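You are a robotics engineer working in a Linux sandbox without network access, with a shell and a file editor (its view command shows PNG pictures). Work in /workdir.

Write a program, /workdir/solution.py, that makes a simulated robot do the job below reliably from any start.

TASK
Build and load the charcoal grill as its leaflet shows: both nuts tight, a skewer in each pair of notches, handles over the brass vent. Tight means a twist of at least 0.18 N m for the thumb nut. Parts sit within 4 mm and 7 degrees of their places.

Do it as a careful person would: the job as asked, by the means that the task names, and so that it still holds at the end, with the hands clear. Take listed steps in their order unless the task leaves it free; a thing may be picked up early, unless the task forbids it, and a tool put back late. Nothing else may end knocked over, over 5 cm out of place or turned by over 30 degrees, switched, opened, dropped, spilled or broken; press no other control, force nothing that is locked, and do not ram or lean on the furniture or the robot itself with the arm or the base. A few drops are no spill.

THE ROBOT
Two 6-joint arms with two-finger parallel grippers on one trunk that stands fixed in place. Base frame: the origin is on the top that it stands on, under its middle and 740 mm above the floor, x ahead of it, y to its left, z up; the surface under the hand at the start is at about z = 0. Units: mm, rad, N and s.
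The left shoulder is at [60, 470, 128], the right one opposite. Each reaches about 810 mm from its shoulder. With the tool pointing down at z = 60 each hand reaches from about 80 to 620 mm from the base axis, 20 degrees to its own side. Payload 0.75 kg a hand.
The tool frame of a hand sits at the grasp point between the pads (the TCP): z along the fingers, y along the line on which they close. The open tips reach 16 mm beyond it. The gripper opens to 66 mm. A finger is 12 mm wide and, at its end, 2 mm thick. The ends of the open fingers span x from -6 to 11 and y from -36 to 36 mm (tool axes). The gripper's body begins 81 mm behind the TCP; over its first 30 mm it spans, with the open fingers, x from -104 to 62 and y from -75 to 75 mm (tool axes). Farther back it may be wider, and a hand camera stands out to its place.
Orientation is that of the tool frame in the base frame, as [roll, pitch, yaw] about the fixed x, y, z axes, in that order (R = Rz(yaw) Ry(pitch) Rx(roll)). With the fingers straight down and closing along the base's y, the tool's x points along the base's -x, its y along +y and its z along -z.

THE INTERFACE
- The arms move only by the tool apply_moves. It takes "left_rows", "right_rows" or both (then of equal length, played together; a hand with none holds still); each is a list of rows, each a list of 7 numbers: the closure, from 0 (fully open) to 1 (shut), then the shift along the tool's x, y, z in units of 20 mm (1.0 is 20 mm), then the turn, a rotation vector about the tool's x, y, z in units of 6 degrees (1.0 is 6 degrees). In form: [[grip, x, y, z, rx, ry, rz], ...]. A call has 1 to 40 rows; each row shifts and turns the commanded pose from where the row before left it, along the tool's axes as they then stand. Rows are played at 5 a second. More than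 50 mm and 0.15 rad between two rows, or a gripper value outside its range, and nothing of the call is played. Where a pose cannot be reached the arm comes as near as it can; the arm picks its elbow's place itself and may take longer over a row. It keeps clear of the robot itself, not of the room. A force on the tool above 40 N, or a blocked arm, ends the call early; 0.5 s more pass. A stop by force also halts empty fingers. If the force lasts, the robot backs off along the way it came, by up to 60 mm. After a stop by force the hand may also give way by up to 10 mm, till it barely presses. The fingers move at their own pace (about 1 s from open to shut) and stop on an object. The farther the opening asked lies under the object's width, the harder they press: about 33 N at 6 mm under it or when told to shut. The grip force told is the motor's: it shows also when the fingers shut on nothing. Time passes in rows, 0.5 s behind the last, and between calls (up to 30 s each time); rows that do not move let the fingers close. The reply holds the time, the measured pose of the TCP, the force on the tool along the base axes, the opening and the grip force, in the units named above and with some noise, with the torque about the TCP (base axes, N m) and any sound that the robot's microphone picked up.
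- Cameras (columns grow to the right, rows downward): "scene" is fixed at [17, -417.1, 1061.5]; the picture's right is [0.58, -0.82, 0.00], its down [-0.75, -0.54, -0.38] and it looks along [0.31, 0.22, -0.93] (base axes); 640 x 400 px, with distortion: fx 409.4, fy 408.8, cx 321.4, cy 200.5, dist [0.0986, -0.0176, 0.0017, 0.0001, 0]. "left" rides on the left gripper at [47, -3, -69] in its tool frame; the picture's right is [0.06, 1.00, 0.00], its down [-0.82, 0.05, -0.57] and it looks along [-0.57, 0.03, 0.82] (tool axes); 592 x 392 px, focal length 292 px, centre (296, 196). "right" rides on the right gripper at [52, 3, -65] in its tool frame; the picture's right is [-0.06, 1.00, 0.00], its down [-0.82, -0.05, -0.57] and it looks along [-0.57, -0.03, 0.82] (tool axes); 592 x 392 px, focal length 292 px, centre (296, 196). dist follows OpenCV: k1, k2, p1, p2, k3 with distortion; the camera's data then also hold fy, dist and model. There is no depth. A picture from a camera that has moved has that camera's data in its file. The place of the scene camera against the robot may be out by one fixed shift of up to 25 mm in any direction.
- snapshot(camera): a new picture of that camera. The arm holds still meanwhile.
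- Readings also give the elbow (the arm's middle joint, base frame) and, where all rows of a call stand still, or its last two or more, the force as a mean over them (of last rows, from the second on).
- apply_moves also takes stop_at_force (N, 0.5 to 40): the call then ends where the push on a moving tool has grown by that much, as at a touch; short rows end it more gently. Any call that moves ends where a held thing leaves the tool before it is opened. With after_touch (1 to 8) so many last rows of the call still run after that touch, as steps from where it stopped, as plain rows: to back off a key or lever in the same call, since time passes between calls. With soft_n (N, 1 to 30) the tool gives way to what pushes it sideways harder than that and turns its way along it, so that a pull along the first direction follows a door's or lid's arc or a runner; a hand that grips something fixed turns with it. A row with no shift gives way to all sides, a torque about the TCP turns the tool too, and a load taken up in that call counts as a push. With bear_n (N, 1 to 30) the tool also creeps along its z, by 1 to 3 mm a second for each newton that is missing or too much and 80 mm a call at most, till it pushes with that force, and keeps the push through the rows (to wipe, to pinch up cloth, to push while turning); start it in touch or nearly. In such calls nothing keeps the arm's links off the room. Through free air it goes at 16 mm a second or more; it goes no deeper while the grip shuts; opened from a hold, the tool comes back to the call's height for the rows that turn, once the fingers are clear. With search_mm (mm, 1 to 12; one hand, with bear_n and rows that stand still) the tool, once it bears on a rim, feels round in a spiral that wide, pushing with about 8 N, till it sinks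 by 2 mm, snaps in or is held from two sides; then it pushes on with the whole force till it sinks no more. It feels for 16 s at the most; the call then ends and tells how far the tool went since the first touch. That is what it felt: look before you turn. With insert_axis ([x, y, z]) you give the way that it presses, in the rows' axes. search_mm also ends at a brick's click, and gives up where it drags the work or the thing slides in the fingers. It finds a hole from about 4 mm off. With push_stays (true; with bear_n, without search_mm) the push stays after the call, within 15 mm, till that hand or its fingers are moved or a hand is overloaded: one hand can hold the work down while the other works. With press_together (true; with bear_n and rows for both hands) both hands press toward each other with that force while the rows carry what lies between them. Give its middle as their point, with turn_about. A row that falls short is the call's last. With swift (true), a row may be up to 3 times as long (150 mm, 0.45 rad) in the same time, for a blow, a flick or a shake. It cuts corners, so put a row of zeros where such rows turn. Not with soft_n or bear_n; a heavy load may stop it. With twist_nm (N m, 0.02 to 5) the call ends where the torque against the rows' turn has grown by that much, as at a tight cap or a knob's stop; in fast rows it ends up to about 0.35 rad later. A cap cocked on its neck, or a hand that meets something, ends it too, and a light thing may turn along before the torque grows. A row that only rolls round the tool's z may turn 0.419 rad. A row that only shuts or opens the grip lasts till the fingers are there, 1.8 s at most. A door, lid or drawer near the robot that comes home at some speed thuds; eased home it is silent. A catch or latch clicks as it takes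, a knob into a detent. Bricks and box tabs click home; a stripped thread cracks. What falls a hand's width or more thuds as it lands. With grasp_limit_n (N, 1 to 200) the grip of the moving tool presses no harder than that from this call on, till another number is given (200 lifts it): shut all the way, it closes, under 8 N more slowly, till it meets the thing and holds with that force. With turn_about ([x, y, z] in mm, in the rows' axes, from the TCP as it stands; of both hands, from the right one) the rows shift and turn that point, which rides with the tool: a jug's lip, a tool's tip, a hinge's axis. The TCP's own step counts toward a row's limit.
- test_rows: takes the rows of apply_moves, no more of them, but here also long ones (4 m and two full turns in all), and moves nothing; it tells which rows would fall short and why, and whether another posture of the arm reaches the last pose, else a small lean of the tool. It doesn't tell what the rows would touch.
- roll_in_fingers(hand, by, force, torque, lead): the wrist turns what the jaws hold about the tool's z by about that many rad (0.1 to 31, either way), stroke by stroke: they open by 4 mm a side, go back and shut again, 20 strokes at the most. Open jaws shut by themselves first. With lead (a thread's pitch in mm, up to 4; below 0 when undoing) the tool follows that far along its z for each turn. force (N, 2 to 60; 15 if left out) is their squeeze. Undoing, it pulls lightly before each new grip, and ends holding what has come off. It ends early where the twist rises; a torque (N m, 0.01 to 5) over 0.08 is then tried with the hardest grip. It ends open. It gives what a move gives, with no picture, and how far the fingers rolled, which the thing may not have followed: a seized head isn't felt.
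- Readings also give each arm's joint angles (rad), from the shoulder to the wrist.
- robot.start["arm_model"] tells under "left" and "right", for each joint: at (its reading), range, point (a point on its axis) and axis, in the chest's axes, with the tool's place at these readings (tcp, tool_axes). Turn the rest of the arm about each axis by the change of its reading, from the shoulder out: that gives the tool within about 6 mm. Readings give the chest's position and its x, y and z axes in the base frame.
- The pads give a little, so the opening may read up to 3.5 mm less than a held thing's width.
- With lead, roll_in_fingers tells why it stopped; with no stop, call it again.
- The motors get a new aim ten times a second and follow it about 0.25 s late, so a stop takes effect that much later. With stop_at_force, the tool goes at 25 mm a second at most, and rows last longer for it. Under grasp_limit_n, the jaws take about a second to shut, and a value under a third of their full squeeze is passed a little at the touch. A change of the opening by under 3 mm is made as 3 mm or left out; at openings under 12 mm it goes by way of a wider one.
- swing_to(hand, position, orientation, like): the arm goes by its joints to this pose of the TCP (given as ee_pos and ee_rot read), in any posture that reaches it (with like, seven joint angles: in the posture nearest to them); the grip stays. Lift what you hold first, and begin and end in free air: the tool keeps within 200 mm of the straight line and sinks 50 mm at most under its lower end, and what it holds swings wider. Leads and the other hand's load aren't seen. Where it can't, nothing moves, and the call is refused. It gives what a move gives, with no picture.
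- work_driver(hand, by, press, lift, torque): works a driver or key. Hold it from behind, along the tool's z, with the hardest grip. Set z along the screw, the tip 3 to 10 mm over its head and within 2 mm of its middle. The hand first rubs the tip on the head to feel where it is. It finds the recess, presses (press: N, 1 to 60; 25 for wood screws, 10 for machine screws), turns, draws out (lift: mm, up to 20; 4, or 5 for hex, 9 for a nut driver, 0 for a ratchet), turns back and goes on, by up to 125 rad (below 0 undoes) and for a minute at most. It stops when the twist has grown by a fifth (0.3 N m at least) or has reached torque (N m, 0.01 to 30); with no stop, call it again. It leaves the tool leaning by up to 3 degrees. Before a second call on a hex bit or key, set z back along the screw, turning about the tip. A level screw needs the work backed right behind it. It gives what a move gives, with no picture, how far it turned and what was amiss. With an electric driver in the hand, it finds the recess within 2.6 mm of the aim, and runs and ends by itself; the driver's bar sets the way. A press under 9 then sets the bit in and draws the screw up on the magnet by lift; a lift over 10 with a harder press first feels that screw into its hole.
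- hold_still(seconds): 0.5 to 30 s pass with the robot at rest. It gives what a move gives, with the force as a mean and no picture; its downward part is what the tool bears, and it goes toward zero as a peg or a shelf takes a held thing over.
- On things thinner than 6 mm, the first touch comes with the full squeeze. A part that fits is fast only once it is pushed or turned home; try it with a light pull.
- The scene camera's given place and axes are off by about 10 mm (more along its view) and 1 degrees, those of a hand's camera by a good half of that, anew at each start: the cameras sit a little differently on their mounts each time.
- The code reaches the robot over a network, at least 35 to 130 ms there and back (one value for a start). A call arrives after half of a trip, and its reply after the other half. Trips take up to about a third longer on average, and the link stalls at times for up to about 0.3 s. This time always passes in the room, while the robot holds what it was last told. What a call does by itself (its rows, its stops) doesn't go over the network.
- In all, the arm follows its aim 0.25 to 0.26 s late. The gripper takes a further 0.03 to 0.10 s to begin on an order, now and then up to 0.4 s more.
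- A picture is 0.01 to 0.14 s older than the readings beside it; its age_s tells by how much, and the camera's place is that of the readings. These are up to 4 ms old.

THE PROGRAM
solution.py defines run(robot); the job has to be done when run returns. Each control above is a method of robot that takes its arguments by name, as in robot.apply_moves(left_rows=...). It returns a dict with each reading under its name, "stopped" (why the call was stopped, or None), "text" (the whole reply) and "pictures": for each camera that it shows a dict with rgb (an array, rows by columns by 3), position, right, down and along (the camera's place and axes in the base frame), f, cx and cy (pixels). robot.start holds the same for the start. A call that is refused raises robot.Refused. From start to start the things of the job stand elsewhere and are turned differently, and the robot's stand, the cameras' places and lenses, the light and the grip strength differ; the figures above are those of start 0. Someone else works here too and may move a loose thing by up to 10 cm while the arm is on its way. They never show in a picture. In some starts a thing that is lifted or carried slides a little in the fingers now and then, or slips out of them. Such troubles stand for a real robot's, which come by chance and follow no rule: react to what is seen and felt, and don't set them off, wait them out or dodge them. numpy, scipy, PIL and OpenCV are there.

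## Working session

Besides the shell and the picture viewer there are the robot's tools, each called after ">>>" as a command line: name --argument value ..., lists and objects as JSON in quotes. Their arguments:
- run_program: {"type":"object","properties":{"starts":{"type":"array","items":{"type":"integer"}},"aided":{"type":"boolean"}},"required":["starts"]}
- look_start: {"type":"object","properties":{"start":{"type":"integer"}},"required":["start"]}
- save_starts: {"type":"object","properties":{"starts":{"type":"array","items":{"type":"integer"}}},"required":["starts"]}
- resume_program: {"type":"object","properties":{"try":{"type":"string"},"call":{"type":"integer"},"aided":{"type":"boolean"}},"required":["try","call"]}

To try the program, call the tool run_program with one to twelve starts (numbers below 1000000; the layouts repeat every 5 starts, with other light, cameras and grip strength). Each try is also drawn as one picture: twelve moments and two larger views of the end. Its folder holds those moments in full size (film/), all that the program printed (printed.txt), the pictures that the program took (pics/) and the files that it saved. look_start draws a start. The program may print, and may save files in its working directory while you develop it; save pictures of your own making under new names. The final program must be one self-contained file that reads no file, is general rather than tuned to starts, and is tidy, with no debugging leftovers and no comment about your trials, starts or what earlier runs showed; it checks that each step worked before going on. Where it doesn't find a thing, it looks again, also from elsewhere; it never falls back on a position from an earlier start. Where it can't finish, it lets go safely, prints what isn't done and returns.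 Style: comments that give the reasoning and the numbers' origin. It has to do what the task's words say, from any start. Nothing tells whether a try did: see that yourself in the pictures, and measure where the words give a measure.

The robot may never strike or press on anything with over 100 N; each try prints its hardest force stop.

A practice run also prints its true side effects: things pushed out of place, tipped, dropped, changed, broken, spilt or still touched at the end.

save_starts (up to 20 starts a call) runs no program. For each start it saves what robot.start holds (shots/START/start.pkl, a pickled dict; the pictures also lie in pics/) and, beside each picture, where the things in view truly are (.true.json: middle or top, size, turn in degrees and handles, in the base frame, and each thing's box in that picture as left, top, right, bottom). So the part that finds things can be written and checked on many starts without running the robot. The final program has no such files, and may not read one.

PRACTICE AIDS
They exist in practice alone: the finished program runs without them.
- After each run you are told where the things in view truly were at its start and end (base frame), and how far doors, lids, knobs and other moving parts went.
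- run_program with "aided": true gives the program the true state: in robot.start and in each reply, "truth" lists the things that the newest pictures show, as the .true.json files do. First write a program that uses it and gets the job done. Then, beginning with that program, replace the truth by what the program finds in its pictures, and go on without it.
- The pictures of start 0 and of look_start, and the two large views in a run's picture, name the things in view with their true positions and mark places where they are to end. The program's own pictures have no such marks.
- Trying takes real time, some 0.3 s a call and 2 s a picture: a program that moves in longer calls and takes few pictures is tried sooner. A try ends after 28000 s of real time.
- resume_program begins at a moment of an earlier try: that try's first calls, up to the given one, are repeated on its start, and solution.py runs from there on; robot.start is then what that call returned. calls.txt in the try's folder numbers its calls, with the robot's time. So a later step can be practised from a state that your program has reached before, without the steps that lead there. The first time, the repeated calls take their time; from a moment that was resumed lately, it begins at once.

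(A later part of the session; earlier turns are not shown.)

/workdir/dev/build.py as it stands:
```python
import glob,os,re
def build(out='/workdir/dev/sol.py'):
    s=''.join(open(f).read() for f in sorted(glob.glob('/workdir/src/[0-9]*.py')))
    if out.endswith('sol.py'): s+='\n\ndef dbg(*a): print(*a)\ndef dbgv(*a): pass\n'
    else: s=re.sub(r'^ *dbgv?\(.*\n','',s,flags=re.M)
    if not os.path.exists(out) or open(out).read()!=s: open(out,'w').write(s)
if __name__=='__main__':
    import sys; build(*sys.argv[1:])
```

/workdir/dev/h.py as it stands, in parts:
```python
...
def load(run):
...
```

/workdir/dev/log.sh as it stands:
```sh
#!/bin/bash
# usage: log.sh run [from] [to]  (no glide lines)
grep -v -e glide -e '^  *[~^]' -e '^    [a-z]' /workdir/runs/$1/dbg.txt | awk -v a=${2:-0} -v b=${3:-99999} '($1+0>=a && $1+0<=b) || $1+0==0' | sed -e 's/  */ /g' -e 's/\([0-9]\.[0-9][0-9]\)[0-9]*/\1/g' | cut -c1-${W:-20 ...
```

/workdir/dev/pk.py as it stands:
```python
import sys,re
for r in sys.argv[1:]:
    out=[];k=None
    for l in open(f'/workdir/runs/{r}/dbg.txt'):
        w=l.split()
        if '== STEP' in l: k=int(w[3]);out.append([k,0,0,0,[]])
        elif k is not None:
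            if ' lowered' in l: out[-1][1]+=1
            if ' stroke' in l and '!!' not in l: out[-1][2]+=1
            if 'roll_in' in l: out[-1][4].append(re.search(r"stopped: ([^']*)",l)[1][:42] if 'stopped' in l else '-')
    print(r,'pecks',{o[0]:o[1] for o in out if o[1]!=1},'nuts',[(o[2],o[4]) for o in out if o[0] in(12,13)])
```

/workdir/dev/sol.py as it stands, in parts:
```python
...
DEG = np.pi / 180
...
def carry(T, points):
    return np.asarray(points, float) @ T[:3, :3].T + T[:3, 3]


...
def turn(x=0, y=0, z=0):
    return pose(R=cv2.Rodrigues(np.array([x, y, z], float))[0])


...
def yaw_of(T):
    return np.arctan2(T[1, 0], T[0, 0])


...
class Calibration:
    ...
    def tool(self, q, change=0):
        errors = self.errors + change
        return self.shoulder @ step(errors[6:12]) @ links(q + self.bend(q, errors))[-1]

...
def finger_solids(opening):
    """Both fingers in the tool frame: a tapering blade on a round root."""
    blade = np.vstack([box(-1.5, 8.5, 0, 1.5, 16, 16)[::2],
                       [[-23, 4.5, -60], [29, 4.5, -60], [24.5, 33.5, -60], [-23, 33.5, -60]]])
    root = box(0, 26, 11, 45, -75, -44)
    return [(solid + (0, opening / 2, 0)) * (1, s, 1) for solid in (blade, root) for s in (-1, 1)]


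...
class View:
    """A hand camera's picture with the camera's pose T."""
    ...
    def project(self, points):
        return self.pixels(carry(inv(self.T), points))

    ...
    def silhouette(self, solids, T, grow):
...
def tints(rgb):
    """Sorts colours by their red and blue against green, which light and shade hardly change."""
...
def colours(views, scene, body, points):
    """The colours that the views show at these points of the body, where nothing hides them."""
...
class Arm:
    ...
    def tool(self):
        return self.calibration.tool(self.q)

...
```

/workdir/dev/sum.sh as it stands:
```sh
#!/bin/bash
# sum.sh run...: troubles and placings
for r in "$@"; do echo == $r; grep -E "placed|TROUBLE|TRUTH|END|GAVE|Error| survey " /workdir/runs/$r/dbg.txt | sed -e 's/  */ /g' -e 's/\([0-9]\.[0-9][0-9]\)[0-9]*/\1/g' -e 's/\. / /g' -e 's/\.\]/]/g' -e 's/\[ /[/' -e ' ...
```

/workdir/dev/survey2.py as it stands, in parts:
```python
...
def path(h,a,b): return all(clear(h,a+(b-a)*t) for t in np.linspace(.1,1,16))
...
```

View /workdir/runs/048_start32/film.png

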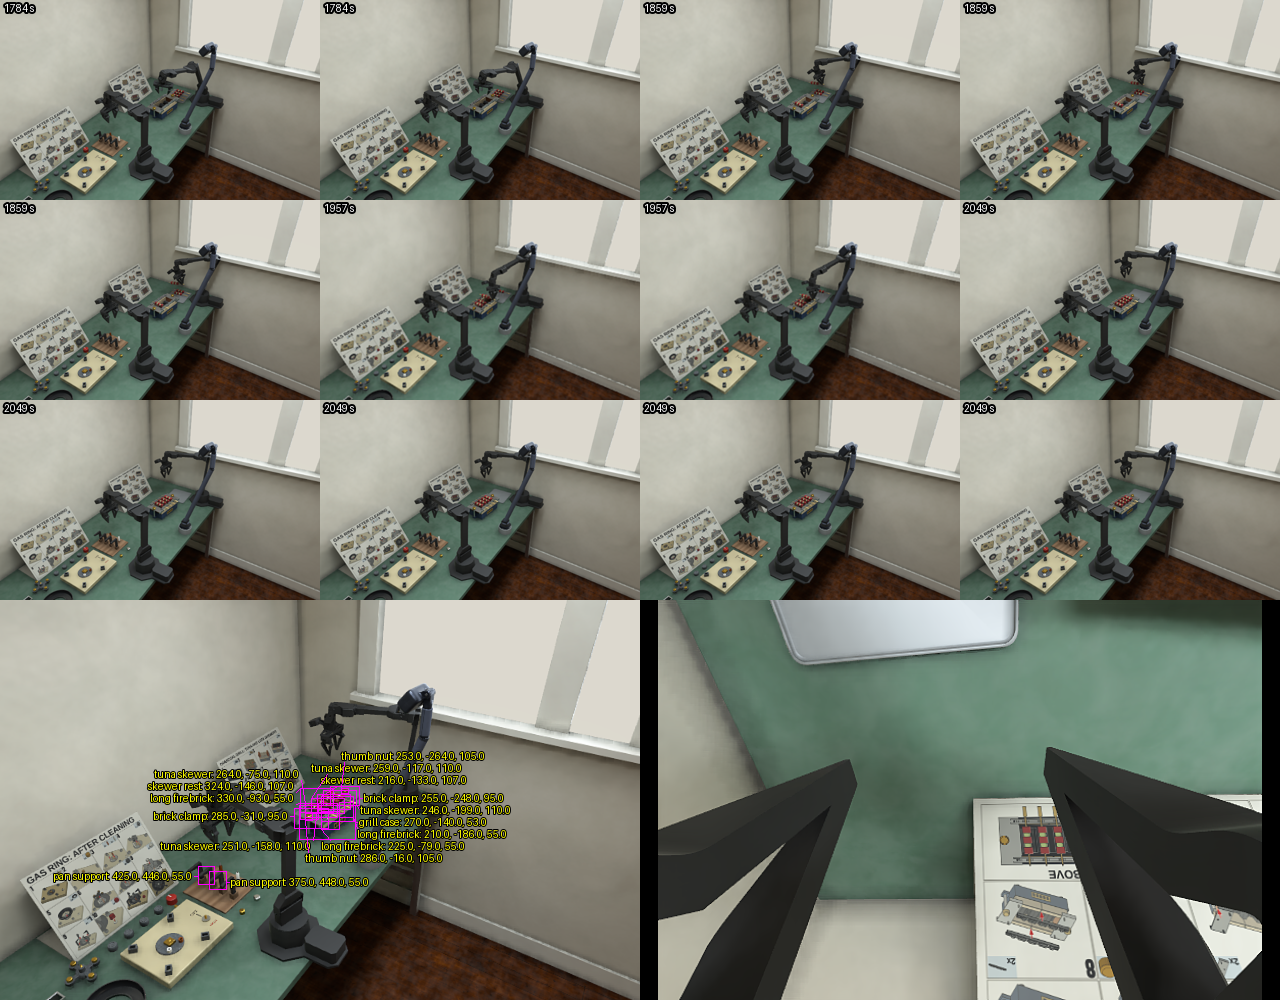

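>>> run_program --starts '[35,36,37,38,39,40,41,42,43,44]' --aided true

```text
start 35: the program ran to its end; ended at 2252 s after 1046 calls; force stops 0; side effects: none; picture: runs/049_start35/film.png
truly, at the start (base frame, mm): grill case middle [248.0, -140.0, 53.0], turned -90.0 degrees; long firebrick middle [273.0, 31.0, 39.0], turned 4.0 degrees; long firebrick middle [275.0, 89.0, 39.0], turned -18.0 degrees; long firebrick middle [412.0, 37.0, 39.0], turned -14.0 degrees; long firebrick middle [407.0, 101.0, 39.0], turned -6.0 degrees; short firebrick middle [211.0, 144.0, 39.0], turned 6.0 degrees; short firebrick middle [367.0, 154.0, 39.0], turned -2.0 degrees; fire grate middle [491.0, -469.0, 9.0], turned -76.0 degrees; charcoal log middle [483.0, -41.0, 13.0], turned 0.0 degrees; charcoal log middle [383.0, -89.0, 13.0], turned -1.0 degrees; charcoal log middle [482.0, -241.0, 13.0], turned 0.0 degrees; brick clamp middle [262.0, 220.0, 14.0], turned -80.0 degrees; brick clamp middle [425.0, 244.0, 14.0], turned -118.0 degrees; skewer rest middle [339.0, -194.0, 10.0], turned -91.0 degrees; skewer rest middle [437.0, -115.0, 10.0], turned -94.0 degrees; tuna skewer middle [254.0, -392.0, 15.0], turned -65.0 degrees
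truly, at the end (base frame, mm): grill case middle [247.0, -140.0, 53.0], turned -90.0 degrees; long firebrick middle [300.0, -194.0, 55.0], turned 90.0 degrees; long firebrick middle [300.0, -88.0, 55.0], turned -90.0 degrees; long firebrick middle [194.0, -193.0, 55.0], turned -90.0 degrees; long firebrick middle [194.0, -85.0, 55.0], turned -90.0 degrees; short firebrick middle [247.0, -237.0, 55.0], turned 180.0 degrees; short firebrick middle [247.0, -42.0, 55.0], turned 0.0 degrees; fire grate middle [248.0, -140.0, 49.0], turned -91.0 degrees; charcoal log middle [246.0, -139.0, 60.0], turned -91.0 degrees; charcoal log middle [247.0, -194.0, 60.0], turned -90.0 degrees; charcoal log middle [248.0, -85.0, 60.0], turned -90.0 degrees; brick clamp middle [247.0, -248.0, 95.0], turned -90.0 degrees; brick clamp middle [248.0, -31.0, 95.0], turned 89.0 degrees; skewer rest middle [302.0, -141.0, 107.0], turned -91.0 degrees; skewer rest middle [194.0, -139.0, 107.0], turned -90.0 degrees; tuna skewer middle [232.0, -77.0, 110.0], turned -91.0 degrees
Trouble: a long brick was not where it had been.
Trouble: the right arm was stopped in row 4 (right hand): the held thing left the tool; the commanded pose is now the measured one.
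Trouble: the right arm can't reach there.

start 36: the program ran to its end; ended at 2383 s after 1080 calls; force stops 0; side effects: none; picture: runs/049_start36/film.png
truly, at the start (base frame, mm): grill case middle [286.0, -145.0, 53.0], turned -78.0 degrees; long firebrick middle [182.0, 18.0, 39.0], turned 6.0 degrees; long firebrick middle [187.0, 81.0, 39.0], turned -29.0 degrees; long firebrick middle [460.0, 85.0, 39.0], turned -5.0 degrees; long firebrick middle [365.0, 133.0, 39.0], turned 1.0 degrees; short firebrick middle [159.0, 186.0, 39.0], turned 18.0 degrees; short firebrick middle [437.0, 221.0, 39.0], turned -21.0 degrees; fire grate middle [527.0, -400.0, 9.0], turned -82.0 degrees; charcoal log middle [496.0, 6.0, 13.0], turned 5.0 degrees; charcoal log middle [504.0, -94.0, 13.0], turned 5.0 degrees; charcoal log middle [515.0, -245.0, 13.0], turned 20.0 degrees; brick clamp middle [172.0, 288.0, 14.0], turned -65.0 degrees; brick clamp middle [382.0, 326.0, 14.0], turned -87.0 degrees; skewer rest middle [401.0, -82.0, 10.0], turned -79.0 degrees; skewer rest middle [458.0, -57.0, 10.0], turned -88.0 degrees; tuna skewer middle [350.0, -379.0, 15.0], turned -85.0 degrees
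truly, at the end (base frame, mm): grill case middle [285.0, -146.0, 53.0], turned -77.0 degrees; long firebrick middle [348.0, -187.0, 55.0], turned 103.0 degrees; long firebrick middle [325.0, -82.0, 55.0], turned -77.0 degrees; long firebrick middle [221.0, -104.0, 55.0], turned -78.0 degrees; long firebrick middle [244.0, -210.0, 55.0], turned 103.0 degrees; short firebrick middle [305.0, -241.0, 55.0], turned 12.0 degrees; short firebrick middle [264.0, -50.0, 55.0], turned -167.0 degrees; fire grate middle [285.0, -143.0, 49.0], turned -78.0 degrees; charcoal log middle [285.0, -144.0, 60.0], turned -78.0 degrees; charcoal log middle [273.0, -90.0, 60.0], turned -78.0 degrees; charcoal log middle [296.0, -195.0, 60.0], turned -78.0 degrees; brick clamp middle [309.0, -252.0, 95.0], turned -77.0 degrees; brick clamp middle [261.0, -38.0, 95.0], turned 103.0 degrees; skewer rest middle [338.0, -135.0, 107.0], turned -78.0 degrees; skewer rest middle [232.0, -157.0, 107.0], turned -78.0 degrees; tuna skewer middle [256.0, -89.0, 110.0], turned -78.0 degrees
Trouble: a log was not where it had been.
Trouble: the log does not go in.

start 37: the program ran to its end; ended at 2328 s after 1074 calls; force stops 0; side effects: none; picture: runs/049_start37/film.png
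truly, at the start (base frame, mm): grill case middle [270.0, -140.0, 53.0], turned -98.0 degrees; long firebrick middle [256.0, 42.0, 39.0], turned 2.0 degrees; long firebrick middle [233.0, 103.0, 39.0], turned -13.0 degrees; long firebrick middle [447.0, 46.0, 39.0], turned 1.0 degrees; long firebrick middle [407.0, 100.0, 39.0], turned -6.0 degrees; short firebrick middle [231.0, 153.0, 39.0], turned -11.0 degrees; short firebrick middle [346.0, 173.0, 39.0], turned -23.0 degrees; fire grate middle [459.0, -471.0, 9.0], turned -86.0 degrees; charcoal log middle [497.0, -20.0, 13.0], turned 13.0 degrees; charcoal log middle [484.0, -153.0, 13.0], turned 9.0 degrees; charcoal log middle [489.0, -242.0, 13.0], turned -12.0 degrees; brick clamp middle [194.0, 246.0, 14.0], turned -117.0 degrees; brick clamp middle [589.0, 129.0, 14.0], turned -58.0 degrees; skewer rest middle [382.0, -159.0, 10.0], turned -97.0 degrees; skewer rest middle [437.0, -166.0, 10.0], turned -90.0 degrees; tuna skewer middle [276.0, -363.0, 15.0], turned -89.0 degrees
truly, at the end (base frame, mm): grill case middle [270.0, -140.0, 53.0], turned -97.0 degrees; long firebrick middle [316.0, -200.0, 55.0], turned 83.0 degrees; long firebrick middle [329.0, -93.0, 55.0], turned -97.0 degrees; long firebrick middle [211.0, -187.0, 55.0], turned 83.0 degrees; long firebrick middle [224.0, -80.0, 55.0], turned -97.0 degrees; short firebrick middle [258.0, -236.0, 55.0], turned 173.0 degrees; charcoal log middle [271.0, -139.0, 60.0], turned 82.0 degrees; charcoal log middle [276.0, -85.0, 60.0], turned 83.0 degrees; charcoal log middle [264.0, -193.0, 60.0], turned -98.0 degrees; brick clamp middle [257.0, -248.0, 95.0], turned -97.0 degrees; brick clamp middle [284.0, -32.0, 95.0], turned 82.0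 degrees; skewer rest middle [323.0, -148.0, 107.0], turned -97.0 degrees; skewer rest middle [217.0, -134.0, 107.0], turned -97.0 degrees; tuna skewer middle [262.0, -77.0, 110.0], turned -97.0 degrees; tuna skewer middle [258.0, -118.0, 110.0], turned -97.0 degrees; tuna skewer middle [252.0, -160.0, 110.0], turned -97.0 degrees
Trouble: a skewer was not where it had been.

start 38: the program ran to its end; ended at 1966 s after 951 calls; force stops 0; side effects: none; picture: runs/049_start38/film.png
truly, at the start (base frame, mm): grill case middle [259.0, -138.0, 53.0], turned -72.0 degrees; long firebrick middle [181.0, 43.0, 39.0], turned -3.0 degrees; long firebrick middle [207.0, 135.0, 39.0], turned -1.0 degrees; long firebrick middle [419.0, 71.0, 39.0], turned 5.0 degrees; long firebrick middle [367.0, 128.0, 39.0], turned 7.0 degrees; short firebrick middle [281.0, 189.0, 39.0], turned -3.0 degrees; short firebrick middle [393.0, 193.0, 39.0], turned 5.0 degrees; fire grate middle [533.0, -399.0, 9.0], turned -97.0 degrees; charcoal log middle [492.0, -8.0, 13.0], turned 1.0 degrees; charcoal log middle [495.0, -95.0, 13.0], turned 5.0 degrees; charcoal log middle [507.0, -181.0, 13.0], turned 9.0 degrees; brick clamp middle [273.0, 251.0, 14.0], turned -81.0 degrees; brick clamp middle [457.0, 278.0, 14.0], turned -108.0 degrees; skewer rest middle [382.0, -73.0, 10.0], turned -85.0 degrees; skewer rest middle [448.0, -96.0, 10.0], turned -80.0 degrees; tuna skewer middle [347.0, -354.0, 15.0], turned -101.0 degrees
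truly, at the end (base frame, mm): grill case middle [259.0, -138.0, 53.0], turned -72.0 degrees; long firebrick middle [326.0, -173.0, 55.0], turned -72.0 degrees; long firebrick middle [291.0, -70.0, 55.0], turned 108.0 degrees; long firebrick middle [225.0, -206.0, 55.0], turned 108.0 degrees; long firebrick middle [191.0, -104.0, 55.0], turned 108.0 degrees; short firebrick middle [289.0, -231.0, 55.0], turned -162.0 degrees; short firebrick middle [227.0, -46.0, 55.0], turned 18.0 degrees; fire grate middle [259.0, -138.0, 49.0], turned 108.0 degrees; charcoal log middle [259.0, -138.0, 60.0], turned 109.0 degrees; charcoal log middle [242.0, -86.0, 60.0], turned -71.0 degrees; charcoal log middle [278.0, -189.0, 60.0], turned -71.0 degrees; brick clamp middle [293.0, -242.0, 95.0], turned -72.0 degrees; brick clamp middle [223.0, -35.0, 96.0], turned 106.0 degrees; skewer rest middle [311.0, -124.0, 107.0], turned -71.0 degrees; skewer rest middle [206.0, -154.0, 107.0], turned -71.0 degrees; tuna skewer middle [223.0, -84.0, 110.0], turned -73.0 degrees

start 39: the program ran to its end; ended at 401 s after 166 calls; force stops 0; side effects: none; picture: runs/049_start39/film.png
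truly, at the start (base frame, mm): grill case middle [271.0, -159.0, 53.0], turned -98.0 degrees; long firebrick middle [287.0, 47.0, 39.0], turned -21.0 degrees; long firebrick middle [170.0, 137.0, 39.0], turned -10.0 degrees; long firebrick middle [423.0, 56.0, 39.0], turned 1.0 degrees; long firebrick middle [419.0, 111.0, 39.0], turned -6.0 degrees; short firebrick middle [306.0, 122.0, 39.0], turned -12.0 degrees; short firebrick middle [483.0, 150.0, 39.0], turned -2.0 degrees; fire grate middle [509.0, -459.0, 9.0], turned -58.0 degrees; charcoal log middle [491.0, -27.0, 13.0], turned 10.0 degrees; charcoal log middle [492.0, -137.0, 13.0], turned -2.0 degrees; charcoal log middle [486.0, -267.0, 13.0], turned -9.0 degrees; brick clamp middle [306.0, 261.0, 14.0], turned -108.0 degrees; brick clamp middle [522.0, 247.0, 14.0], turned -108.0 degrees; skewer rest middle [399.0, -93.0, 10.0], turned -89.0 degrees; skewer rest middle [440.0, -94.0, 10.0], turned -91.0 degrees; tuna skewer middle [299.0, -405.0, 15.0], turned -92.0 degrees
truly, at the end (base frame, mm): grill case middle [271.0, -159.0, 53.0], turned -98.0 degrees; long firebrick middle [287.0, 47.0, 39.0], turned -21.0 degrees; long firebrick middle [170.0, 137.0, 39.0], turned -10.0 degrees; long firebrick middle [423.0, 56.0, 39.0], turned 1.0 degrees; long firebrick middle [419.0, 111.0, 39.0], turned -6.0 degrees; short firebrick middle [306.0, 122.0, 39.0], turned -12.0 degrees; short firebrick middle [483.0, 150.0, 39.0], turned -2.0 degrees; fire grate middle [509.0, -459.0, 9.0], turned -58.0 degrees; charcoal log middle [491.0, -27.0, 13.0], turned 10.0 degrees; charcoal log middle [492.0, -137.0, 13.0], turned -2.0 degrees; charcoal log middle [486.0, -267.0, 13.0], turned -9.0 degrees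; brick clamp middle [306.0, 261.0, 14.0], turned -108.0 degrees; brick clamp middle [522.0, 247.0, 14.0], turned -108.0 degrees; skewer rest middle [399.0, -93.0, 10.0], turned -89.0 degrees; skewer rest middle [440.0, -94.0, 10.0], turned -91.0 degrees; tuna skewer middle [299.0, -405.0, 15.0], turned -92.0 degrees
Trouble: the vent was not seen.

start 40: the program ran to its end; ended at 2185 s after 1031 calls; force stops 0; side effects: none; picture: runs/049_start40/film.png
truly, at the start (base frame, mm): grill case middle [248.0, -140.0, 53.0], turned -90.0 degrees; long firebrick middle [273.0, 31.0, 39.0], turned 4.0 degrees; long firebrick middle [275.0, 89.0, 39.0], turned -18.0 degrees; long firebrick middle [412.0, 37.0, 39.0], turned -14.0 degrees; long firebrick middle [407.0, 101.0, 39.0], turned -6.0 degrees; short firebrick middle [211.0, 144.0, 39.0], turned 6.0 degrees; short firebrick middle [367.0, 154.0, 39.0], turned -2.0 degrees; fire grate middle [491.0, -469.0, 9.0], turned -76.0 degrees; charcoal log middle [483.0, -41.0, 13.0], turned 0.0 degrees; charcoal log middle [383.0, -89.0, 13.0], turned -1.0 degrees; charcoal log middle [482.0, -241.0, 13.0], turned 0.0 degrees; brick clamp middle [262.0, 220.0, 14.0], turned -80.0 degrees; brick clamp middle [425.0, 244.0, 14.0], turned -118.0 degrees; skewer rest middle [339.0, -194.0, 10.0], turned -91.0 degrees; skewer rest middle [437.0, -115.0, 10.0], turned -94.0 degrees; tuna skewer middle [254.0, -392.0, 15.0], turned -65.0 degrees
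truly, at the end (base frame, mm): grill case middle [248.0, -140.0, 53.0], turned -90.0 degrees; long firebrick middle [301.0, -194.0, 55.0], turned 90.0 degrees; long firebrick middle [301.0, -86.0, 55.0], turned -90.0 degrees; long firebrick middle [194.0, -194.0, 55.0], turned -90.0 degrees; long firebrick middle [195.0, -86.0, 55.0], turned -90.0 degrees; short firebrick middle [247.0, -238.0, 55.0], turned -180.0 degrees; short firebrick middle [247.0, -43.0, 55.0], turned 0.0 degrees; fire grate middle [248.0, -139.0, 49.0], turned -90.0 degrees; charcoal log middle [247.0, -140.0, 60.0], turned -89.0 degrees; charcoal log middle [248.0, -194.0, 60.0], turned -89.0 degrees; charcoal log middle [248.0, -85.0, 60.0], turned -90.0 degrees; brick clamp middle [248.0, -249.0, 95.0], turned -90.0 degrees; brick clamp middle [249.0, -31.0, 95.0], turned 90.0 degrees; skewer rest middle [302.0, -140.0, 107.0], turned 89.0 degrees; skewer rest middle [194.0, -141.0, 107.0], turned -90.0 degrees; tuna skewer middle [233.0, -77.0, 110.0], turned -91.0 degrees
Trouble: the right arm can't reach there.
Trouble: the rest does not sit in its place.

start 41: the program ran to its end; ended at 2047 s after 968 calls; force stops 0; side effects: none; picture: runs/049_start41/film.png
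truly, at the start (base frame, mm): grill case middle [286.0, -145.0, 53.0], turned -78.0 degrees; long firebrick middle [182.0, 18.0, 39.0], turned 6.0 degrees; long firebrick middle [187.0, 81.0, 39.0], turned -29.0 degrees; long firebrick middle [460.0, 85.0, 39.0], turned -5.0 degrees; long firebrick middle [365.0, 133.0, 39.0], turned 1.0 degrees; short firebrick middle [159.0, 186.0, 39.0], turned 18.0 degrees; short firebrick middle [437.0, 221.0, 39.0], turned -21.0 degrees; fire grate middle [527.0, -399.0, 9.0], turned -82.0 degrees; charcoal log middle [496.0, 6.0, 13.0], turned 5.0 degrees; charcoal log middle [504.0, -94.0, 13.0], turned 5.0 degrees; charcoal log middle [515.0, -245.0, 13.0], turned 20.0 degrees; brick clamp middle [172.0, 288.0, 14.0], turned -65.0 degrees; brick clamp middle [382.0, 326.0, 14.0], turned -87.0 degrees; skewer rest middle [401.0, -82.0, 10.0], turned -79.0 degrees; skewer rest middle [458.0, -57.0, 10.0], turned -88.0 degrees; tuna skewer middle [350.0, -379.0, 15.0], turned -85.0 degrees
truly, at the end (base frame, mm): grill case middle [286.0, -145.0, 53.0], turned -78.0 degrees; long firebrick middle [349.0, -187.0, 55.0], turned 102.0 degrees; long firebrick middle [326.0, -81.0, 55.0], turned -78.0 degrees; long firebrick middle [222.0, -103.0, 55.0], turned -78.0 degrees; long firebrick middle [245.0, -209.0, 55.0], turned 102.0 degrees; short firebrick middle [306.0, -240.0, 55.0], turned 12.0 degrees; short firebrick middle [265.0, -49.0, 55.0], turned -168.0 degrees; charcoal log middle [285.0, -144.0, 60.0], turned 102.0 degrees; charcoal log middle [278.0, -90.0, 60.0], turned -78.0 degrees; charcoal log middle [296.0, -196.0, 60.0], turned -78.0 degrees; brick clamp middle [309.0, -252.0, 95.0], turned -78.0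 degrees; brick clamp middle [263.0, -38.0, 95.0], turned 102.0 degrees; skewer rest middle [339.0, -137.0, 107.0], turned -78.0 degrees; skewer rest middle [233.0, -156.0, 107.0], turned -78.0 degrees; tuna skewer middle [256.0, -88.0, 110.0], turned -79.0 degrees; tuna skewer middle [266.0, -128.0, 110.0], turned -79.0 degrees
Trouble: the right arm can't reach there.

start 42: the program ran to its end; ended at 2750 s after 1268 calls; force stops 0; side effects: none; picture: runs/049_start42/film.png
truly, at the start (base frame, mm): grill case middle [270.0, -140.0, 53.0], turned -98.0 degrees; long firebrick middle [256.0, 42.0, 39.0], turned 2.0 degrees; long firebrick middle [233.0, 103.0, 39.0], turned -13.0 degrees; long firebrick middle [447.0, 46.0, 39.0], turned 1.0 degrees; long firebrick middle [407.0, 100.0, 39.0], turned -6.0 degrees; short firebrick middle [231.0, 153.0, 39.0], turned -11.0 degrees; short firebrick middle [346.0, 173.0, 39.0], turned -23.0 degrees; fire grate middle [459.0, -471.0, 9.0], turned -86.0 degrees; charcoal log middle [497.0, -20.0, 13.0], turned 13.0 degrees; charcoal log middle [484.0, -153.0, 13.0], turned 9.0 degrees; charcoal log middle [489.0, -242.0, 13.0], turned -12.0 degrees; brick clamp middle [194.0, 246.0, 14.0], turned -117.0 degrees; brick clamp middle [589.0, 129.0, 14.0], turned -58.0 degrees; skewer rest middle [382.0, -159.0, 10.0], turned -97.0 degrees; skewer rest middle [437.0, -166.0, 10.0], turned -90.0 degrees; tuna skewer middle [276.0, -363.0, 15.0], turned -89.0 degrees
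truly, at the end (base frame, mm): grill case middle [270.0, -140.0, 53.0], turned -98.0 degrees; long firebrick middle [315.0, -199.0, 55.0], turned 83.0 degrees; long firebrick middle [330.0, -93.0, 55.0], turned -98.0 degrees; long firebrick middle [210.0, -186.0, 55.0], turned 83.0 degrees; long firebrick middle [225.0, -79.0, 55.0], turned -98.0 degrees; short firebrick middle [256.0, -236.0, 55.0], turned 172.0 degrees; fire grate middle [271.0, -137.0, 49.0], turned -98.0 degrees; charcoal log middle [270.0, -138.0, 60.0], turned 82.0 degrees; charcoal log middle [278.0, -84.0, 60.0], turned -98.0 degrees; charcoal log middle [263.0, -191.0, 60.0], turned -98.0 degrees; brick clamp middle [256.0, -247.0, 95.0], turned -96.0 degrees; brick clamp middle [284.0, -32.0, 95.0], turned 82.0 degrees; skewer rest middle [324.0, -146.0, 107.0], turned -98.0 degrees; skewer rest middle [217.0, -132.0, 107.0], turned -98.0 degrees; tuna skewer middle [263.0, -74.0, 110.0], turned -97.0 degrees; tuna skewer middle [259.0, -116.0, 110.0], turned -97.0 degrees
Trouble: the log does not go in.
Trouble: the log does not go in.

start 43: the program ran to its end; ended at 2153 s after 1043 calls; force stops 0; side effects: none; picture: runs/049_start43/film.png
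truly, at the start (base frame, mm): grill case middle [259.0, -138.0, 53.0], turned -72.0 degrees; long firebrick middle [181.0, 43.0, 39.0], turned -3.0 degrees; long firebrick middle [207.0, 135.0, 39.0], turned -1.0 degrees; long firebrick middle [419.0, 71.0, 39.0], turned 5.0 degrees; long firebrick middle [367.0, 128.0, 39.0], turned 7.0 degrees; short firebrick middle [281.0, 189.0, 39.0], turned -3.0 degrees; short firebrick middle [393.0, 193.0, 39.0], turned 5.0 degrees; fire grate middle [533.0, -399.0, 9.0], turned -97.0 degrees; charcoal log middle [491.0, -8.0, 13.0], turned 1.0 degrees; charcoal log middle [494.0, -96.0, 13.0], turned 5.0 degrees; charcoal log middle [507.0, -181.0, 13.0], turned 9.0 degrees; brick clamp middle [273.0, 251.0, 14.0], turned -81.0 degrees; brick clamp middle [457.0, 278.0, 14.0], turned -108.0 degrees; skewer rest middle [382.0, -73.0, 10.0], turned -85.0 degrees; skewer rest middle [448.0, -97.0, 10.0], turned -80.0 degrees; tuna skewer middle [347.0, -354.0, 15.0], turned -101.0 degrees
truly, at the end (base frame, mm): grill case middle [259.0, -138.0, 53.0], turned -72.0 degrees; long firebrick middle [326.0, -172.0, 55.0], turned -72.0 degrees; long firebrick middle [292.0, -70.0, 55.0], turned 108.0 degrees; long firebrick middle [225.0, -206.0, 55.0], turned 108.0 degrees; long firebrick middle [191.0, -103.0, 55.0], turned 108.0 degrees; short firebrick middle [289.0, -231.0, 55.0], turned -162.0 degrees; short firebrick middle [228.0, -46.0, 55.0], turned 18.0 degrees; fire grate middle [259.0, -138.0, 49.0], turned 109.0 degrees; charcoal log middle [259.0, -137.0, 60.0], turned 108.0 degrees; charcoal log middle [242.0, -85.0, 60.0], turned -71.0 degrees; charcoal log middle [277.0, -190.0, 60.0], turned -71.0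 degrees; brick clamp middle [293.0, -241.0, 95.0], turned -72.0 degrees; brick clamp middle [224.0, -34.0, 95.0], turned 106.0 degrees; skewer rest middle [309.0, -122.0, 107.0], turned -72.0 degrees; skewer rest middle [207.0, -157.0, 107.0], turned -72.0 degrees; tuna skewer middle [224.0, -84.0, 110.0], turned -72.0 degrees
Trouble: a long brick slipped out of the fingers.
Trouble: a grate slipped out of the fingers.

start 44: the program ran to its end; ended at 1198 s after 538 calls; force stops 0; side effects: none; picture: runs/049_start44/film.png
truly, at the start (base frame, mm): grill case middle [271.0, -159.0, 53.0], turned -98.0 degrees; long firebrick middle [287.0, 47.0, 39.0], turned -21.0 degrees; long firebrick middle [170.0, 137.0, 39.0], turned -10.0 degrees; long firebrick middle [423.0, 56.0, 39.0], turned 1.0 degrees; long firebrick middle [419.0, 111.0, 39.0], turned -6.0 degrees; short firebrick middle [306.0, 122.0, 39.0], turned -12.0 degrees; short firebrick middle [483.0, 150.0, 39.0], turned -2.0 degrees; fire grate middle [509.0, -459.0, 9.0], turned -58.0 degrees; charcoal log middle [491.0, -27.0, 13.0], turned 10.0 degrees; charcoal log middle [492.0, -137.0, 13.0], turned -2.0 degrees; charcoal log middle [486.0, -267.0, 13.0], turned -9.0 degrees; brick clamp middle [306.0, 261.0, 14.0], turned -108.0 degrees; brick clamp middle [522.0, 247.0, 14.0], turned -108.0 degrees; skewer rest middle [399.0, -93.0, 10.0], turned -89.0 degrees; skewer rest middle [440.0, -94.0, 10.0], turned -91.0 degrees; tuna skewer middle [299.0, -405.0, 15.0], turned -92.0 degrees
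truly, at the end (base frame, mm): grill case middle [271.0, -159.0, 53.0], turned -98.0 degrees; long firebrick middle [315.0, -220.0, 55.0], turned -98.0 degrees; long firebrick middle [330.0, -114.0, 55.0], turned -99.0 degrees; long firebrick middle [210.0, -205.0, 55.0], turned 82.0 degrees; long firebrick middle [226.0, -98.0, 55.0], turned -98.0 degrees; short firebrick middle [256.0, -256.0, 55.0], turned 171.0 degrees; short firebrick middle [284.0, -62.0, 55.0], turned -8.0 degrees; fire grate middle [271.0, -159.0, 49.0], turned 81.0 degrees; charcoal log middle [462.0, -42.0, 13.0], turned 179.0 degrees; charcoal log middle [279.0, -104.0, 60.0], turned 82.0 degrees; charcoal log middle [263.0, -213.0, 60.0], turned -98.0 degrees; brick clamp middle [306.0, 261.0, 14.0], turned -108.0 degrees; brick clamp middle [522.0, 247.0, 14.0], turned -108.0 degrees; skewer rest middle [399.0, -93.0, 10.0], turned -89.0 degrees; skewer rest middle [440.0, -94.0, 10.0], turned -91.0 degrees; tuna skewer middle [299.0, -405.0, 15.0], turned -92.0 degrees
Trouble: a log slipped out of the fingers.
Trouble: no hand gets a grip on the log.
Trouble: no hand gets a grip on the log.
Trouble: no hand gets a grip on the log.
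Trouble: no hand gets a grip on the log.
Trouble: no hand gets a grip on the log.
Trouble: no hand gets a grip on the log.
Trouble: no hand gets a grip on the log.
```

```bash
cd /workdir && dev/sum.sh 049_start3{5,6,7,8,9} 049_start4{0,1,2,3,4}; grep -h "leant" runs/049*/dbg.txt | cut -c1-150; tail -12 runs/049_start39/dbg.txt | cut -c1-250
```

```text
== 049_start35
65 survey 30 elbow room 117.26 []
156 TRUTH differs long brick [407 101 39] yaw -6.0 tilt 0 68
162 TROUBLE a long brick was not where it had been
458 TROUBLE the right arm was stopped in row 4 (right hand): the held thing left the tool; the commanded pose is now the measured one
471 placed log [-0.1 -1 -0.5 -4.6 0.3 0.3] 0.90
503 placed log [-1.1 1 0.5 -3.6 -1.9 0.3] 0.83
572 TRUTH differs clamp [424 244 103] yaw -118.0 tilt 0 9
815 TRUTH differs rest [197 75 115] yaw 150.0 tilt 22 20
815 TROUBLE the right arm can't reach there
821 TRUTH differs rest [290 18 115] yaw -27.0 tilt 11 24
832 TRUTH differs rest [293 30 10] yaw -30.0 tilt 0 12
955 placed skewer [-1.6 -0.4 0.6 9.5 0.2 -0.2] 0.79
985 placed skewer [-1.7 -0.6 0.1 11 0.3 -0.1] 0.83
1013 placed skewer [-0.5 -0.3 -0.1 -8.5 0.3 -1.1] 0.85
1040 placed skewer [-1.9 -0.2 -0.3 -11.3 0.1 -1.2] 0.87
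1046 == END t 2251.6 real 3096
== 049_start36
65 survey 30 elbow room 112.0 []
70 TRUTH differs log [496 6 13] yaw 5.0 tilt 0 104
384 placed log [-0.4 1.1 0.7 7.8 0.1 -0.7] 0.69
405 TROUBLE a log was not where it had been
543 TROUBLE the log does not go in
592 placed log [0.9 -0.1 -1.1 -6.3 -0.4 -0 ] 0.68
992 placed skewer [-1.6 -1.9 -0.2 12 0 -0.8] 0.87
1020 placed skewer [-1.1 -0.8 -0.3 10.5 0.1 -0.3] 0.77
1047 placed skewer [-1.3 0 -0.2 -11.7 0.1 -0.4] 0.76
1080 == END t 2382.3 real 3272
== 049_start37
65 survey 30 elbow room 124.14 []
958 placed skewer [-1.4 -1.9 -0.4 11 0.2 0.3] 0.83
991 placed skewer [-0.9 -1.3 -1.2 8.4 0 0.1] 0.79
1006 TROUBLE a skewer was not where it had been
1038 placed skewer [-1.2 -1.2 -0.5 5.7 0 0.4] 0.83
1068 placed skewer [-2.1 -1.2 -0.8 -10.3 0.3 -0.5] 0.83
1074 == END t 2327.7 real 3182
== 049_start38
65 survey 30 elbow room 116.96 []
406 placed log [2.4 0.1 -0.5 -6.2 -0.3 0.7] 0.71
441 placed log [0.3 -0.9 -0.2 -4.3 -0.1 0.6] 0.79
473 placed log [-1.4 0.3 -0.1 4.5 0.4 0.3] 0.74
799 placed rest [-2.9 0.1 -0.5 -2.2 0.2 0.7] 0.71
862 placed skewer [-2.6 -0.1 -0.4 12.4 -0 -1.4] 0.79
890 placed skewer [-2 0.5 -0.1 10.2 0 -2 ] 0.77
918 placed skewer [-2 0.7 -0.7 -9.5 0.3 -2.2] 0.74
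945 placed skewer [-2.2 0.3 -0.4 -13.3 -0 -1.9] 0.76
951 == END t 1966.2 real 2783
== 049_start39
98 survey 45 elbow room 112.0 []
98 TROUBLE the vent was not seen
166 survey 30 elbow room 112.0 []
== 049_start40
65 survey 30 elbow room 118.47 []
432 placed log [0.3 0.3 -1.9 -5.9 -0.1 0.2] 0.90
544 TRUTH differs clamp [424 244 102] yaw -118.0 tilt 0 9
788 TROUBLE the right arm can't reach there
872 placed rest [-3.8 0.3 6.2 7.2 3.5 -0.2] 0.84
876 placed rest [-3.9 -0 5.9 0.4 3.5 0 ] 0.90
876 TROUBLE the rest does not sit in its place
914 placed rest [-2.8 0.2 -1 -0.5 -0.3 0.1] 0.87
942 placed skewer [-0.7 -0.5 -1.4 8.6 0.3 -0.5] 0.86
969 placed skewer [-0.2 -2.4 -0.4 49.6 0.6 0.9] 0.86
997 placed skewer [-0.9 -1 -0.6 -8.6 0.1 0.9] 0.85
1025 placed skewer [-0.6 -0.7 -0.5 -11 -0.1 1.4] 0.91
1031 == END t 2185.1 real 3037
== 049_start41
65 survey 30 elbow room 114.66 []
397 placed log [-0.1 2.5 -0.6 -6.5 -0.9 -0.2] 0.79
433 placed log [3.7 0.7 -1.2 -2.7 -0.2 0.2] 0.71
437 placed log [3.7 0.7 -1 -0.8 -0.3 0.3] 0.76
473 placed log [0 -2.1 0.2 8.5 1.2 -0.4] 0.83
583 TROUBLE the right arm can't reach there
809 placed rest [-3.3 0.5 -0.6 -1.2 0.1 -0.2] 0.86
813 placed rest [-3.4 0.4 -0.4 -1.5 0.2 -0.2] 0.86
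873 placed skewer [-2.6 -0.5 -0.1 12.3 -0.1 -0.6] 0.89
902 placed skewer [-1.9 -0.4 0.2 9.3 0.2 -1.2] 0.84
931 placed skewer [-2.1 -0.4 0.1 -11.3 0.2 -1.2] 0.83
962 placed skewer [-2.1 0.3 -0.1 -12 0.2 -1.7] 0.86
968 == END t 2046.7 real 2893
== 049_start42
65 survey 30 elbow room 121.87 []
478 TROUBLE the log does not go in
520 placed log [0.2 2.4 -0.9 -1.3 -0.3 -0.4] 0.85
686 TROUBLE the log does not go in
1174 placed skewer [-0.5 0.3 -1.5 11.6 -0.4 0.7] 0.78
1202 placed skewer [-0.9 0.4 -0.7 11.2 -0.8 0.5] 0.77
1234 placed skewer [-0.9 0.1 -0.1 9.5 0.1 0.7] 0.86
1262 placed skewer [-0.6 -0.1 0.1 -11.9 0.2 0.5] 0.85
1268 == END t 2750.3 real 3572
== 049_start43
97 survey 45 elbow room 114.30 []
102 TRUTH differs clamp [457 278 14] yaw -108.0 tilt 0 9
255 TROUBLE a long brick slipped out of the fingers
256 TRUTH differs long brick [149 -5 39] yaw 30.0 tilt 0 90
408 TROUBLE a grate slipped out of the fingers
409 TRUTH differs grate [532 -399 9] yaw -99.0 tilt 0 91
558 placed log [-1 0.1 -0 4.1 0.1 0.1] 0.70
624 TRUTH differs clamp [457 277 102] yaw -108.0 tilt 0 10
923 placed rest [-2.6 1.1 0.1 3.8 0.3 -0.1] 0.86
953 placed skewer [-1.3 -1.4 -0.7 11.2 -0.1 -0.5] 0.83
982 placed skewer [-1.9 -0.8 -0 10.2 0 0.6] 0.79
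1010 placed skewer [0.5 -0.6 -0.1 -10 0.1 0.1] 0.79
1037 placed skewer [-0.2 -0.6 -0.4 -11.4 -0 -0.2] 0.77
1043 == END t 2152.6 real 2966
== 049_start44
97 survey 45 elbow room 112.0 []
473 placed log [0.1 -0.4 -1.8 7.3 -0.6 -0.1] 0.89
485 TROUBLE a log slipped out of the fingers
486 TRUTH differs log [462 -42 13] yaw 179.0 tilt 180 56
501 TROUBLE no hand gets a grip on the log
506 TROUBLE no hand gets a grip on the log
511 TROUBLE no hand gets a grip on the log
516 TROUBLE no hand gets a grip on the log
521 TROUBLE no hand gets a grip on the log
526 TROUBLE no hand gets a grip on the log
531 TROUBLE no hand gets a grip on the log
532 GAVE UP 9
538 == END t 1197.4 real 1620
                                     ~~~~~~~~~~~^^^^^^^^^^^
  File "/workdir/dev/sol.py", line 1701, in attempt
    action(*arguments)
    ~~~~~~^^^^^^^^^^^^
  File "/workdir/dev/sol.py", line 1709, in begin
    self.find_case(self.survey())
    ~~~~~~~~~~~~~~^^^^^^^^^^^^^^^
  File "/workdir/dev/sol.py", line 1425, in find_case
    self.case = case = next(b for b in self.loose if b.kind == "case")
                       ~~~~^^^^^^^^^^^^^^^^^^^^^^^^^^^^^^^^^^^^^^^^^^^
StopIteration
```

```bash
cd /workdir && python dev/pk.py 049_start3{5,6,7,8} 049_start4{0,1,2,3} | cut -c1-220
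```

```text
049_start35 pecks {11: 2} nuts [(7, ['the twist at the wrist rose to the torque ', 'the twist at the wrist rose to the torque ']), (8, ['-', 'the twist at the wrist rose to the torque ', 'the twist at the wrist rose to t
049_start36 pecks {9: 21} nuts [(7, ['the twist at the wrist rose to the torque ', 'the twist at the wrist rose to the torque ']), (7, ['the twist at the wrist rose to the torque ', 'the twist at the wrist rose to the to
049_start37 pecks {11: 3} nuts [(8, ['the twist at the wrist rose to the torque ', 'the grip shut on nothing', 'the twist at the wrist rose to the torque ', 'the twist at the wrist rose to the torque ']), (8, ['-', 'the 
049_start38 pecks {} nuts [(7, ['the twist at the wrist rose to the torque ', 'the twist at the wrist rose to the torque ']), (7, ['the twist at the wrist rose to the torque ', 'the twist at the wrist rose to the torque 
049_start40 pecks {10: 3, 11: 2, 13: 2, 15: 2} nuts [(7, ['the twist at the wrist rose to the torque ', 'the twist at the wrist rose to the torque ']), (7, ['the twist at the wrist rose to the torque ', 'the twist at the
049_start41 pecks {14: 2} nuts [(7, ['the twist at the wrist rose to the torque ', 'the twist at the wrist rose to the torque ']), (7, ['the twist at the wrist rose to the torque ', 'the twist at the wrist rose to the to
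049_start42 pecks {7: 21, 9: 21} nuts [(7, ['the twist at the wrist rose to the torque ', 'the twist at the wrist rose to the torque ']), (8, ['-', 'the twist at the wrist rose to the torque ', 'the twist at the wrist ro
049_start43 pecks {} nuts [(7, ['the twist at the wrist rose to the torque ', 'the twist at the wrist rose to the torque ']), (7, ['the twist at the wrist rose to the torque ', 'the twist at the wrist rose to the torque 
```

```bash
cd /workdir && W=1200 dev/log.sh 049_start39 0 98 | head -40 | cut -c1-1100; ls runs/049_start39/ runs/049_start39/pics | head -30; cat dev/show.py
```

```text
66 case [(0.79, 0.49), (0.41, 0.36), (0.32, 0.35), (0.33, 0.34), (0.32, 0.32)]
66 long brick [(0.65, 0.49), (0.63, 0.46), (0.69, 0.46), (0.7, 0.38), (0.33, 0.38), (0.37, 0.37), (0.33, 0.36), (0.27, 0.33)]
66 short brick [(0.89, 0.41), (0.27, 0.32), (0.28, 0.27), (0.22, 0.23), (0.2, 0.23), (0.17, 0.22)]
66 nut [(0.93, 0.7), (0.88, 0.7)]
66 skewer [(0.8, 0.39), (0.8, 0.37), (0.76, 0.36), (0.46, 0.28), (0.43, 0.27), (0.37, 0.26), (0.31, 0.24), (0.33, 0.22)]
66 clamp [(0.72, 0.5), (0.81, 0.48), (0.26, 0.31), (0.26, 0.31), (0.2, 0.3), (0.28, 0.3)]
66 rest [(0.8, 0.57), (0.8, 0.49), (0.35, 0.43), (0.56, 0.4), (0.35, 0.4), (0.47, 0.39)]
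66 grate [(0.81, 0.37), (0.49, 0.31), (0.37, 0.29), (0.3, 0.28), (0.58, 0.27)]
66 log [(0.88, 0.62), (0.8, 0.46), (0.28, 0.44), (0.81, 0.41), (0.33, 0.4), (0.35, 0.34), (0.35, 0.32)]
66 short brick [(0.18, 0.21), (0.18, 0.19), (0.73, 0.19), (0.23, 0.19), (0.17, 0.19)]
66 skewer []
98 skewer [(0.35, 0.21), (0.81, 0.2), (0.26, 0.15)]
98 found skewer [ 306.8 -542.3 2.6] -2.59
98 survey 45 elbow room 112.0 [] [('case', array([ 271., -159., 0.]), 82, 0.86), ('long brick', array([424., 56., -0.]), 1, 0.84), ('long brick', array([288., 47., -0.]), 159, 0.81), ('long brick', array([421., 111., -0.]), 174, 0.87), ('long brick', array([172., 138., -0.]), 170, 0.82), ('short brick', array([486., 150., -0.]), -3, 0.92), ('nut', array([ 399., -264., 0.]), 45, 0.92), ('nut', array([ 379., -333., 0.]), 77, 0.89), ('skewer', array([ 312., -406., 5.]), -2, 0.83), ('skewer', array([ 310., -452., 4.]), -2, 0.83), ('skewer', array([ 309., -497., 4.]), -2, 0.81), ('clamp', array([524., 246., 0.]), -18, 0.8), ('clamp', array([309., 262., 0.]), -19, 0.82), ('rest', array([400., -93., -0.]), 91, 0.81), ('rest', array([441., -94., -0.]), 89, 0.82), ('grate', array([ 509., -461., -0.]), 122, 0.85), ('log', array([ 493., -138., 0.]), 88, 0.89), ('log', array([ 486., -267., 0.]), 81, 0.82), ('log', array([493., -27., 0.]), 100, 0.86), ('short brick', array([308., 122., -0.]), 168, 0.91), ('skewer', array([ 307., -543., 4.]), -3, 0.83), ('leaflet', array([ 536., -145., 0.]), -2, 0
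98 TROUBLE the vent was not seen
 File "/workdir/dev/devrun.py", line 65, in run
 File "/workdir/dev/sol.py", line 1701, in attempt
 File "/workdir/dev/sol.py", line 1709, in begin
 File "/workdir/dev/sol.py", line 1425, in find_case
StopIteration

runs/049_start39/:
calls.txt
dbg.txt
film
film.png
pics
printed.txt
solution.py
state0_99.pkl
truth.pkl
v

runs/049_start39/pics:
000_left.json
000_left.png
000_right.json
000_right.png
000_scene.json
000_scene.png
006_right.json
006_right.png
009_right.json
009_right.png
011_right.json
011_right.png
014_right.json
014_right.png
018_right.json
018_right.png
020_right.json
import sys,glob,cv2,numpy as np
run=sys.argv[1];ims=[]
for t in sys.argv[2:]:
    r=run
    if ':' in t: r,t=t.split(':')
    ims.append(cv2.imread(sorted(glob.glob(f'/workdir/runs/{r}/v/*{t}*.jpg'))[0]))
c=2 if len(ims)>1 else 1;h,w=ims[0].shape[:2]
W=np.zeros((h*((len(ims)+c-1)//c),w*c,3),np.uint8)
for k,i in enumerate(ims): W[k//c*h:k//c*h+h,k%c*w:k%c*w+w]=i
cv2.imwrite('/workdir/v/a.png',W)
```

```bash
cd /workdir && cat >> dev/h.py <<'EOF'
import glob
def state(run,k): return pickle.load(open(glob.glob(f'/workdir/runs/{run}/state{k}.pkl')[0],'rb'))[0]
def picviews(run,job,a=0,b=9999,opening=66):
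    out=[]
    for f in sorted(glob.glob(f'/workdir/runs/{run}/pics/*_*t.json')):
        n,h=os.path.basename(f)[:-5].split('_');n=int(n)
        if n==0 or not a<=n<=b or not os.path.exists(f[:-4]+'png'): continue
        p=json.load(open(f));p['rgb']=cv2.imread(f[:-4]+'png')[...,::-1].copy();arm=getattr(job,h)
        v=View(p,arm.calibration);v.mask=v.silhouette(finger_solids(opening),arm.calibration.tool(v.q),4);v.n=n;v.h=h;out.append(v)
    return out
EOF
cat runs/049_start39/pics/006_right.json; grep -n "^def " dev/h.py; python - <<'EOF'
import sys;sys.path.insert(0,'/workdir/dev')
from h import *
j=state('049_start39','0_99');vs=picviews('049_start39',j,0,98);c=j.case
plate = np.array([(x, -66.5, z) for x in range(-36, 37, 6) for z in (26, 47)])
ims=[]
for k in range(2):
    print('yaw',yaw_of(c.T)/DEG)
    for v in vs:
        C=colours([v],j.scene,c,plate)
        if len(C):
            L=np.log(C+4);print(v.n,v.h,len(C),np.median(C,0).round(),np.median(L[:,0]-L[:,1]).round(2),np.median(L[:,2]-L[:,1]).round(2),tints(C)['brass'].sum())
            if k==1:
                im=v.rgb.copy()
                for u in v.project(carry(c.T,plate)): cv2.circle(im,tuple(u.round().astype(int).tolist()),1,(255,0,255),-1)
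                ims.append(im)
    c.T=c.T@turn(z=np.pi)
cv2.imwrite('/workdir/v/a.png',np.hstack(ims[:3])[...,::-1])
EOF
```

```text
{"position": [402.8, -317.4, 241.1], "right": [0.729, -0.6783, -0.0917], "down": [-0.2379, -0.3766, 0.8953], "along": [-0.6418, -0.631, -0.4359], "f": 291.5, "cx": 296.0, "cy": 196.0, "age_s": 0.039}8:def reading(o,h): return pose(o[h+'_ee_pos'],Rotation.from_euler('xyz',o[h+'_ee_rot']).as_matrix())
9:def load(run):
19:def tobody(t):
22:def truth(st):
32:def gam(rgb,g=1.3): return np.clip((rgb/255.)**(1/g)*255,0,255).astype(np.uint8)
33:def draw(v,scene,scale=1.5,g=1.3,only=None):
40:def save(im,f='/workdir/v/a.png'): cv2.imwrite(f,np.ascontiguousarray(im[...,::-1]))
41:def tile(ims,c=2):
46:def st6(d): return np.r_[d[:3],np.degrees(d[3:])]
47:def survey(st):
53:def ortho(V,P):
58:def ticks(im,a0,b1,s,t=50):
64:def runviews(run,state=0,n=None):
73:def dbgview(run,tag,opening=66,side='right'):
87:def state(run,k): return pickle.load(open(glob.glob(f'/workdir/runs/{run}/state{k}.pkl')[0],'rb'))[0]
88:def picviews(run,job,a=0,b=9999,opening=66):
yaw 81.6219310720025
9 right 26 [28. 32. 33.] -0.13 -0.01 0
18 right 26 [24. 29. 29.] -0.15 0.01 0
20 right 26 [20. 25. 26.] -0.18 0.05 0
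31 right 13 [23. 29. 29.] -0.19 0.0 0
34 right 13 [61. 65. 72.] -0.07 0.13 0
36 right 11 [22. 27. 26.] -0.15 0.01 0
52 right 26 [27. 32. 30.] -0.14 -0.06 0
88 right 4 [30. 33. 32.] -0.1 -0.04 0
95 right 7 [18. 23. 24.] -0.23 0.06 0
yaw -98.3780689279975
23 right 4 [138. 116.  70.] 0.17 -0.48 3
39 right 8 [111. 102.  70.] 0.12 -0.38 2
47 right 26 [68. 79. 68.] -0.12 -0.13 0
64 left 25 [ 99. 101.  79.] -0.03 -0.24 0
72 left 1 [167. 144.  75.] 0.15 -0.63 1
79 left 26 [104. 106.  81.] 0.0 -0.26 0
```

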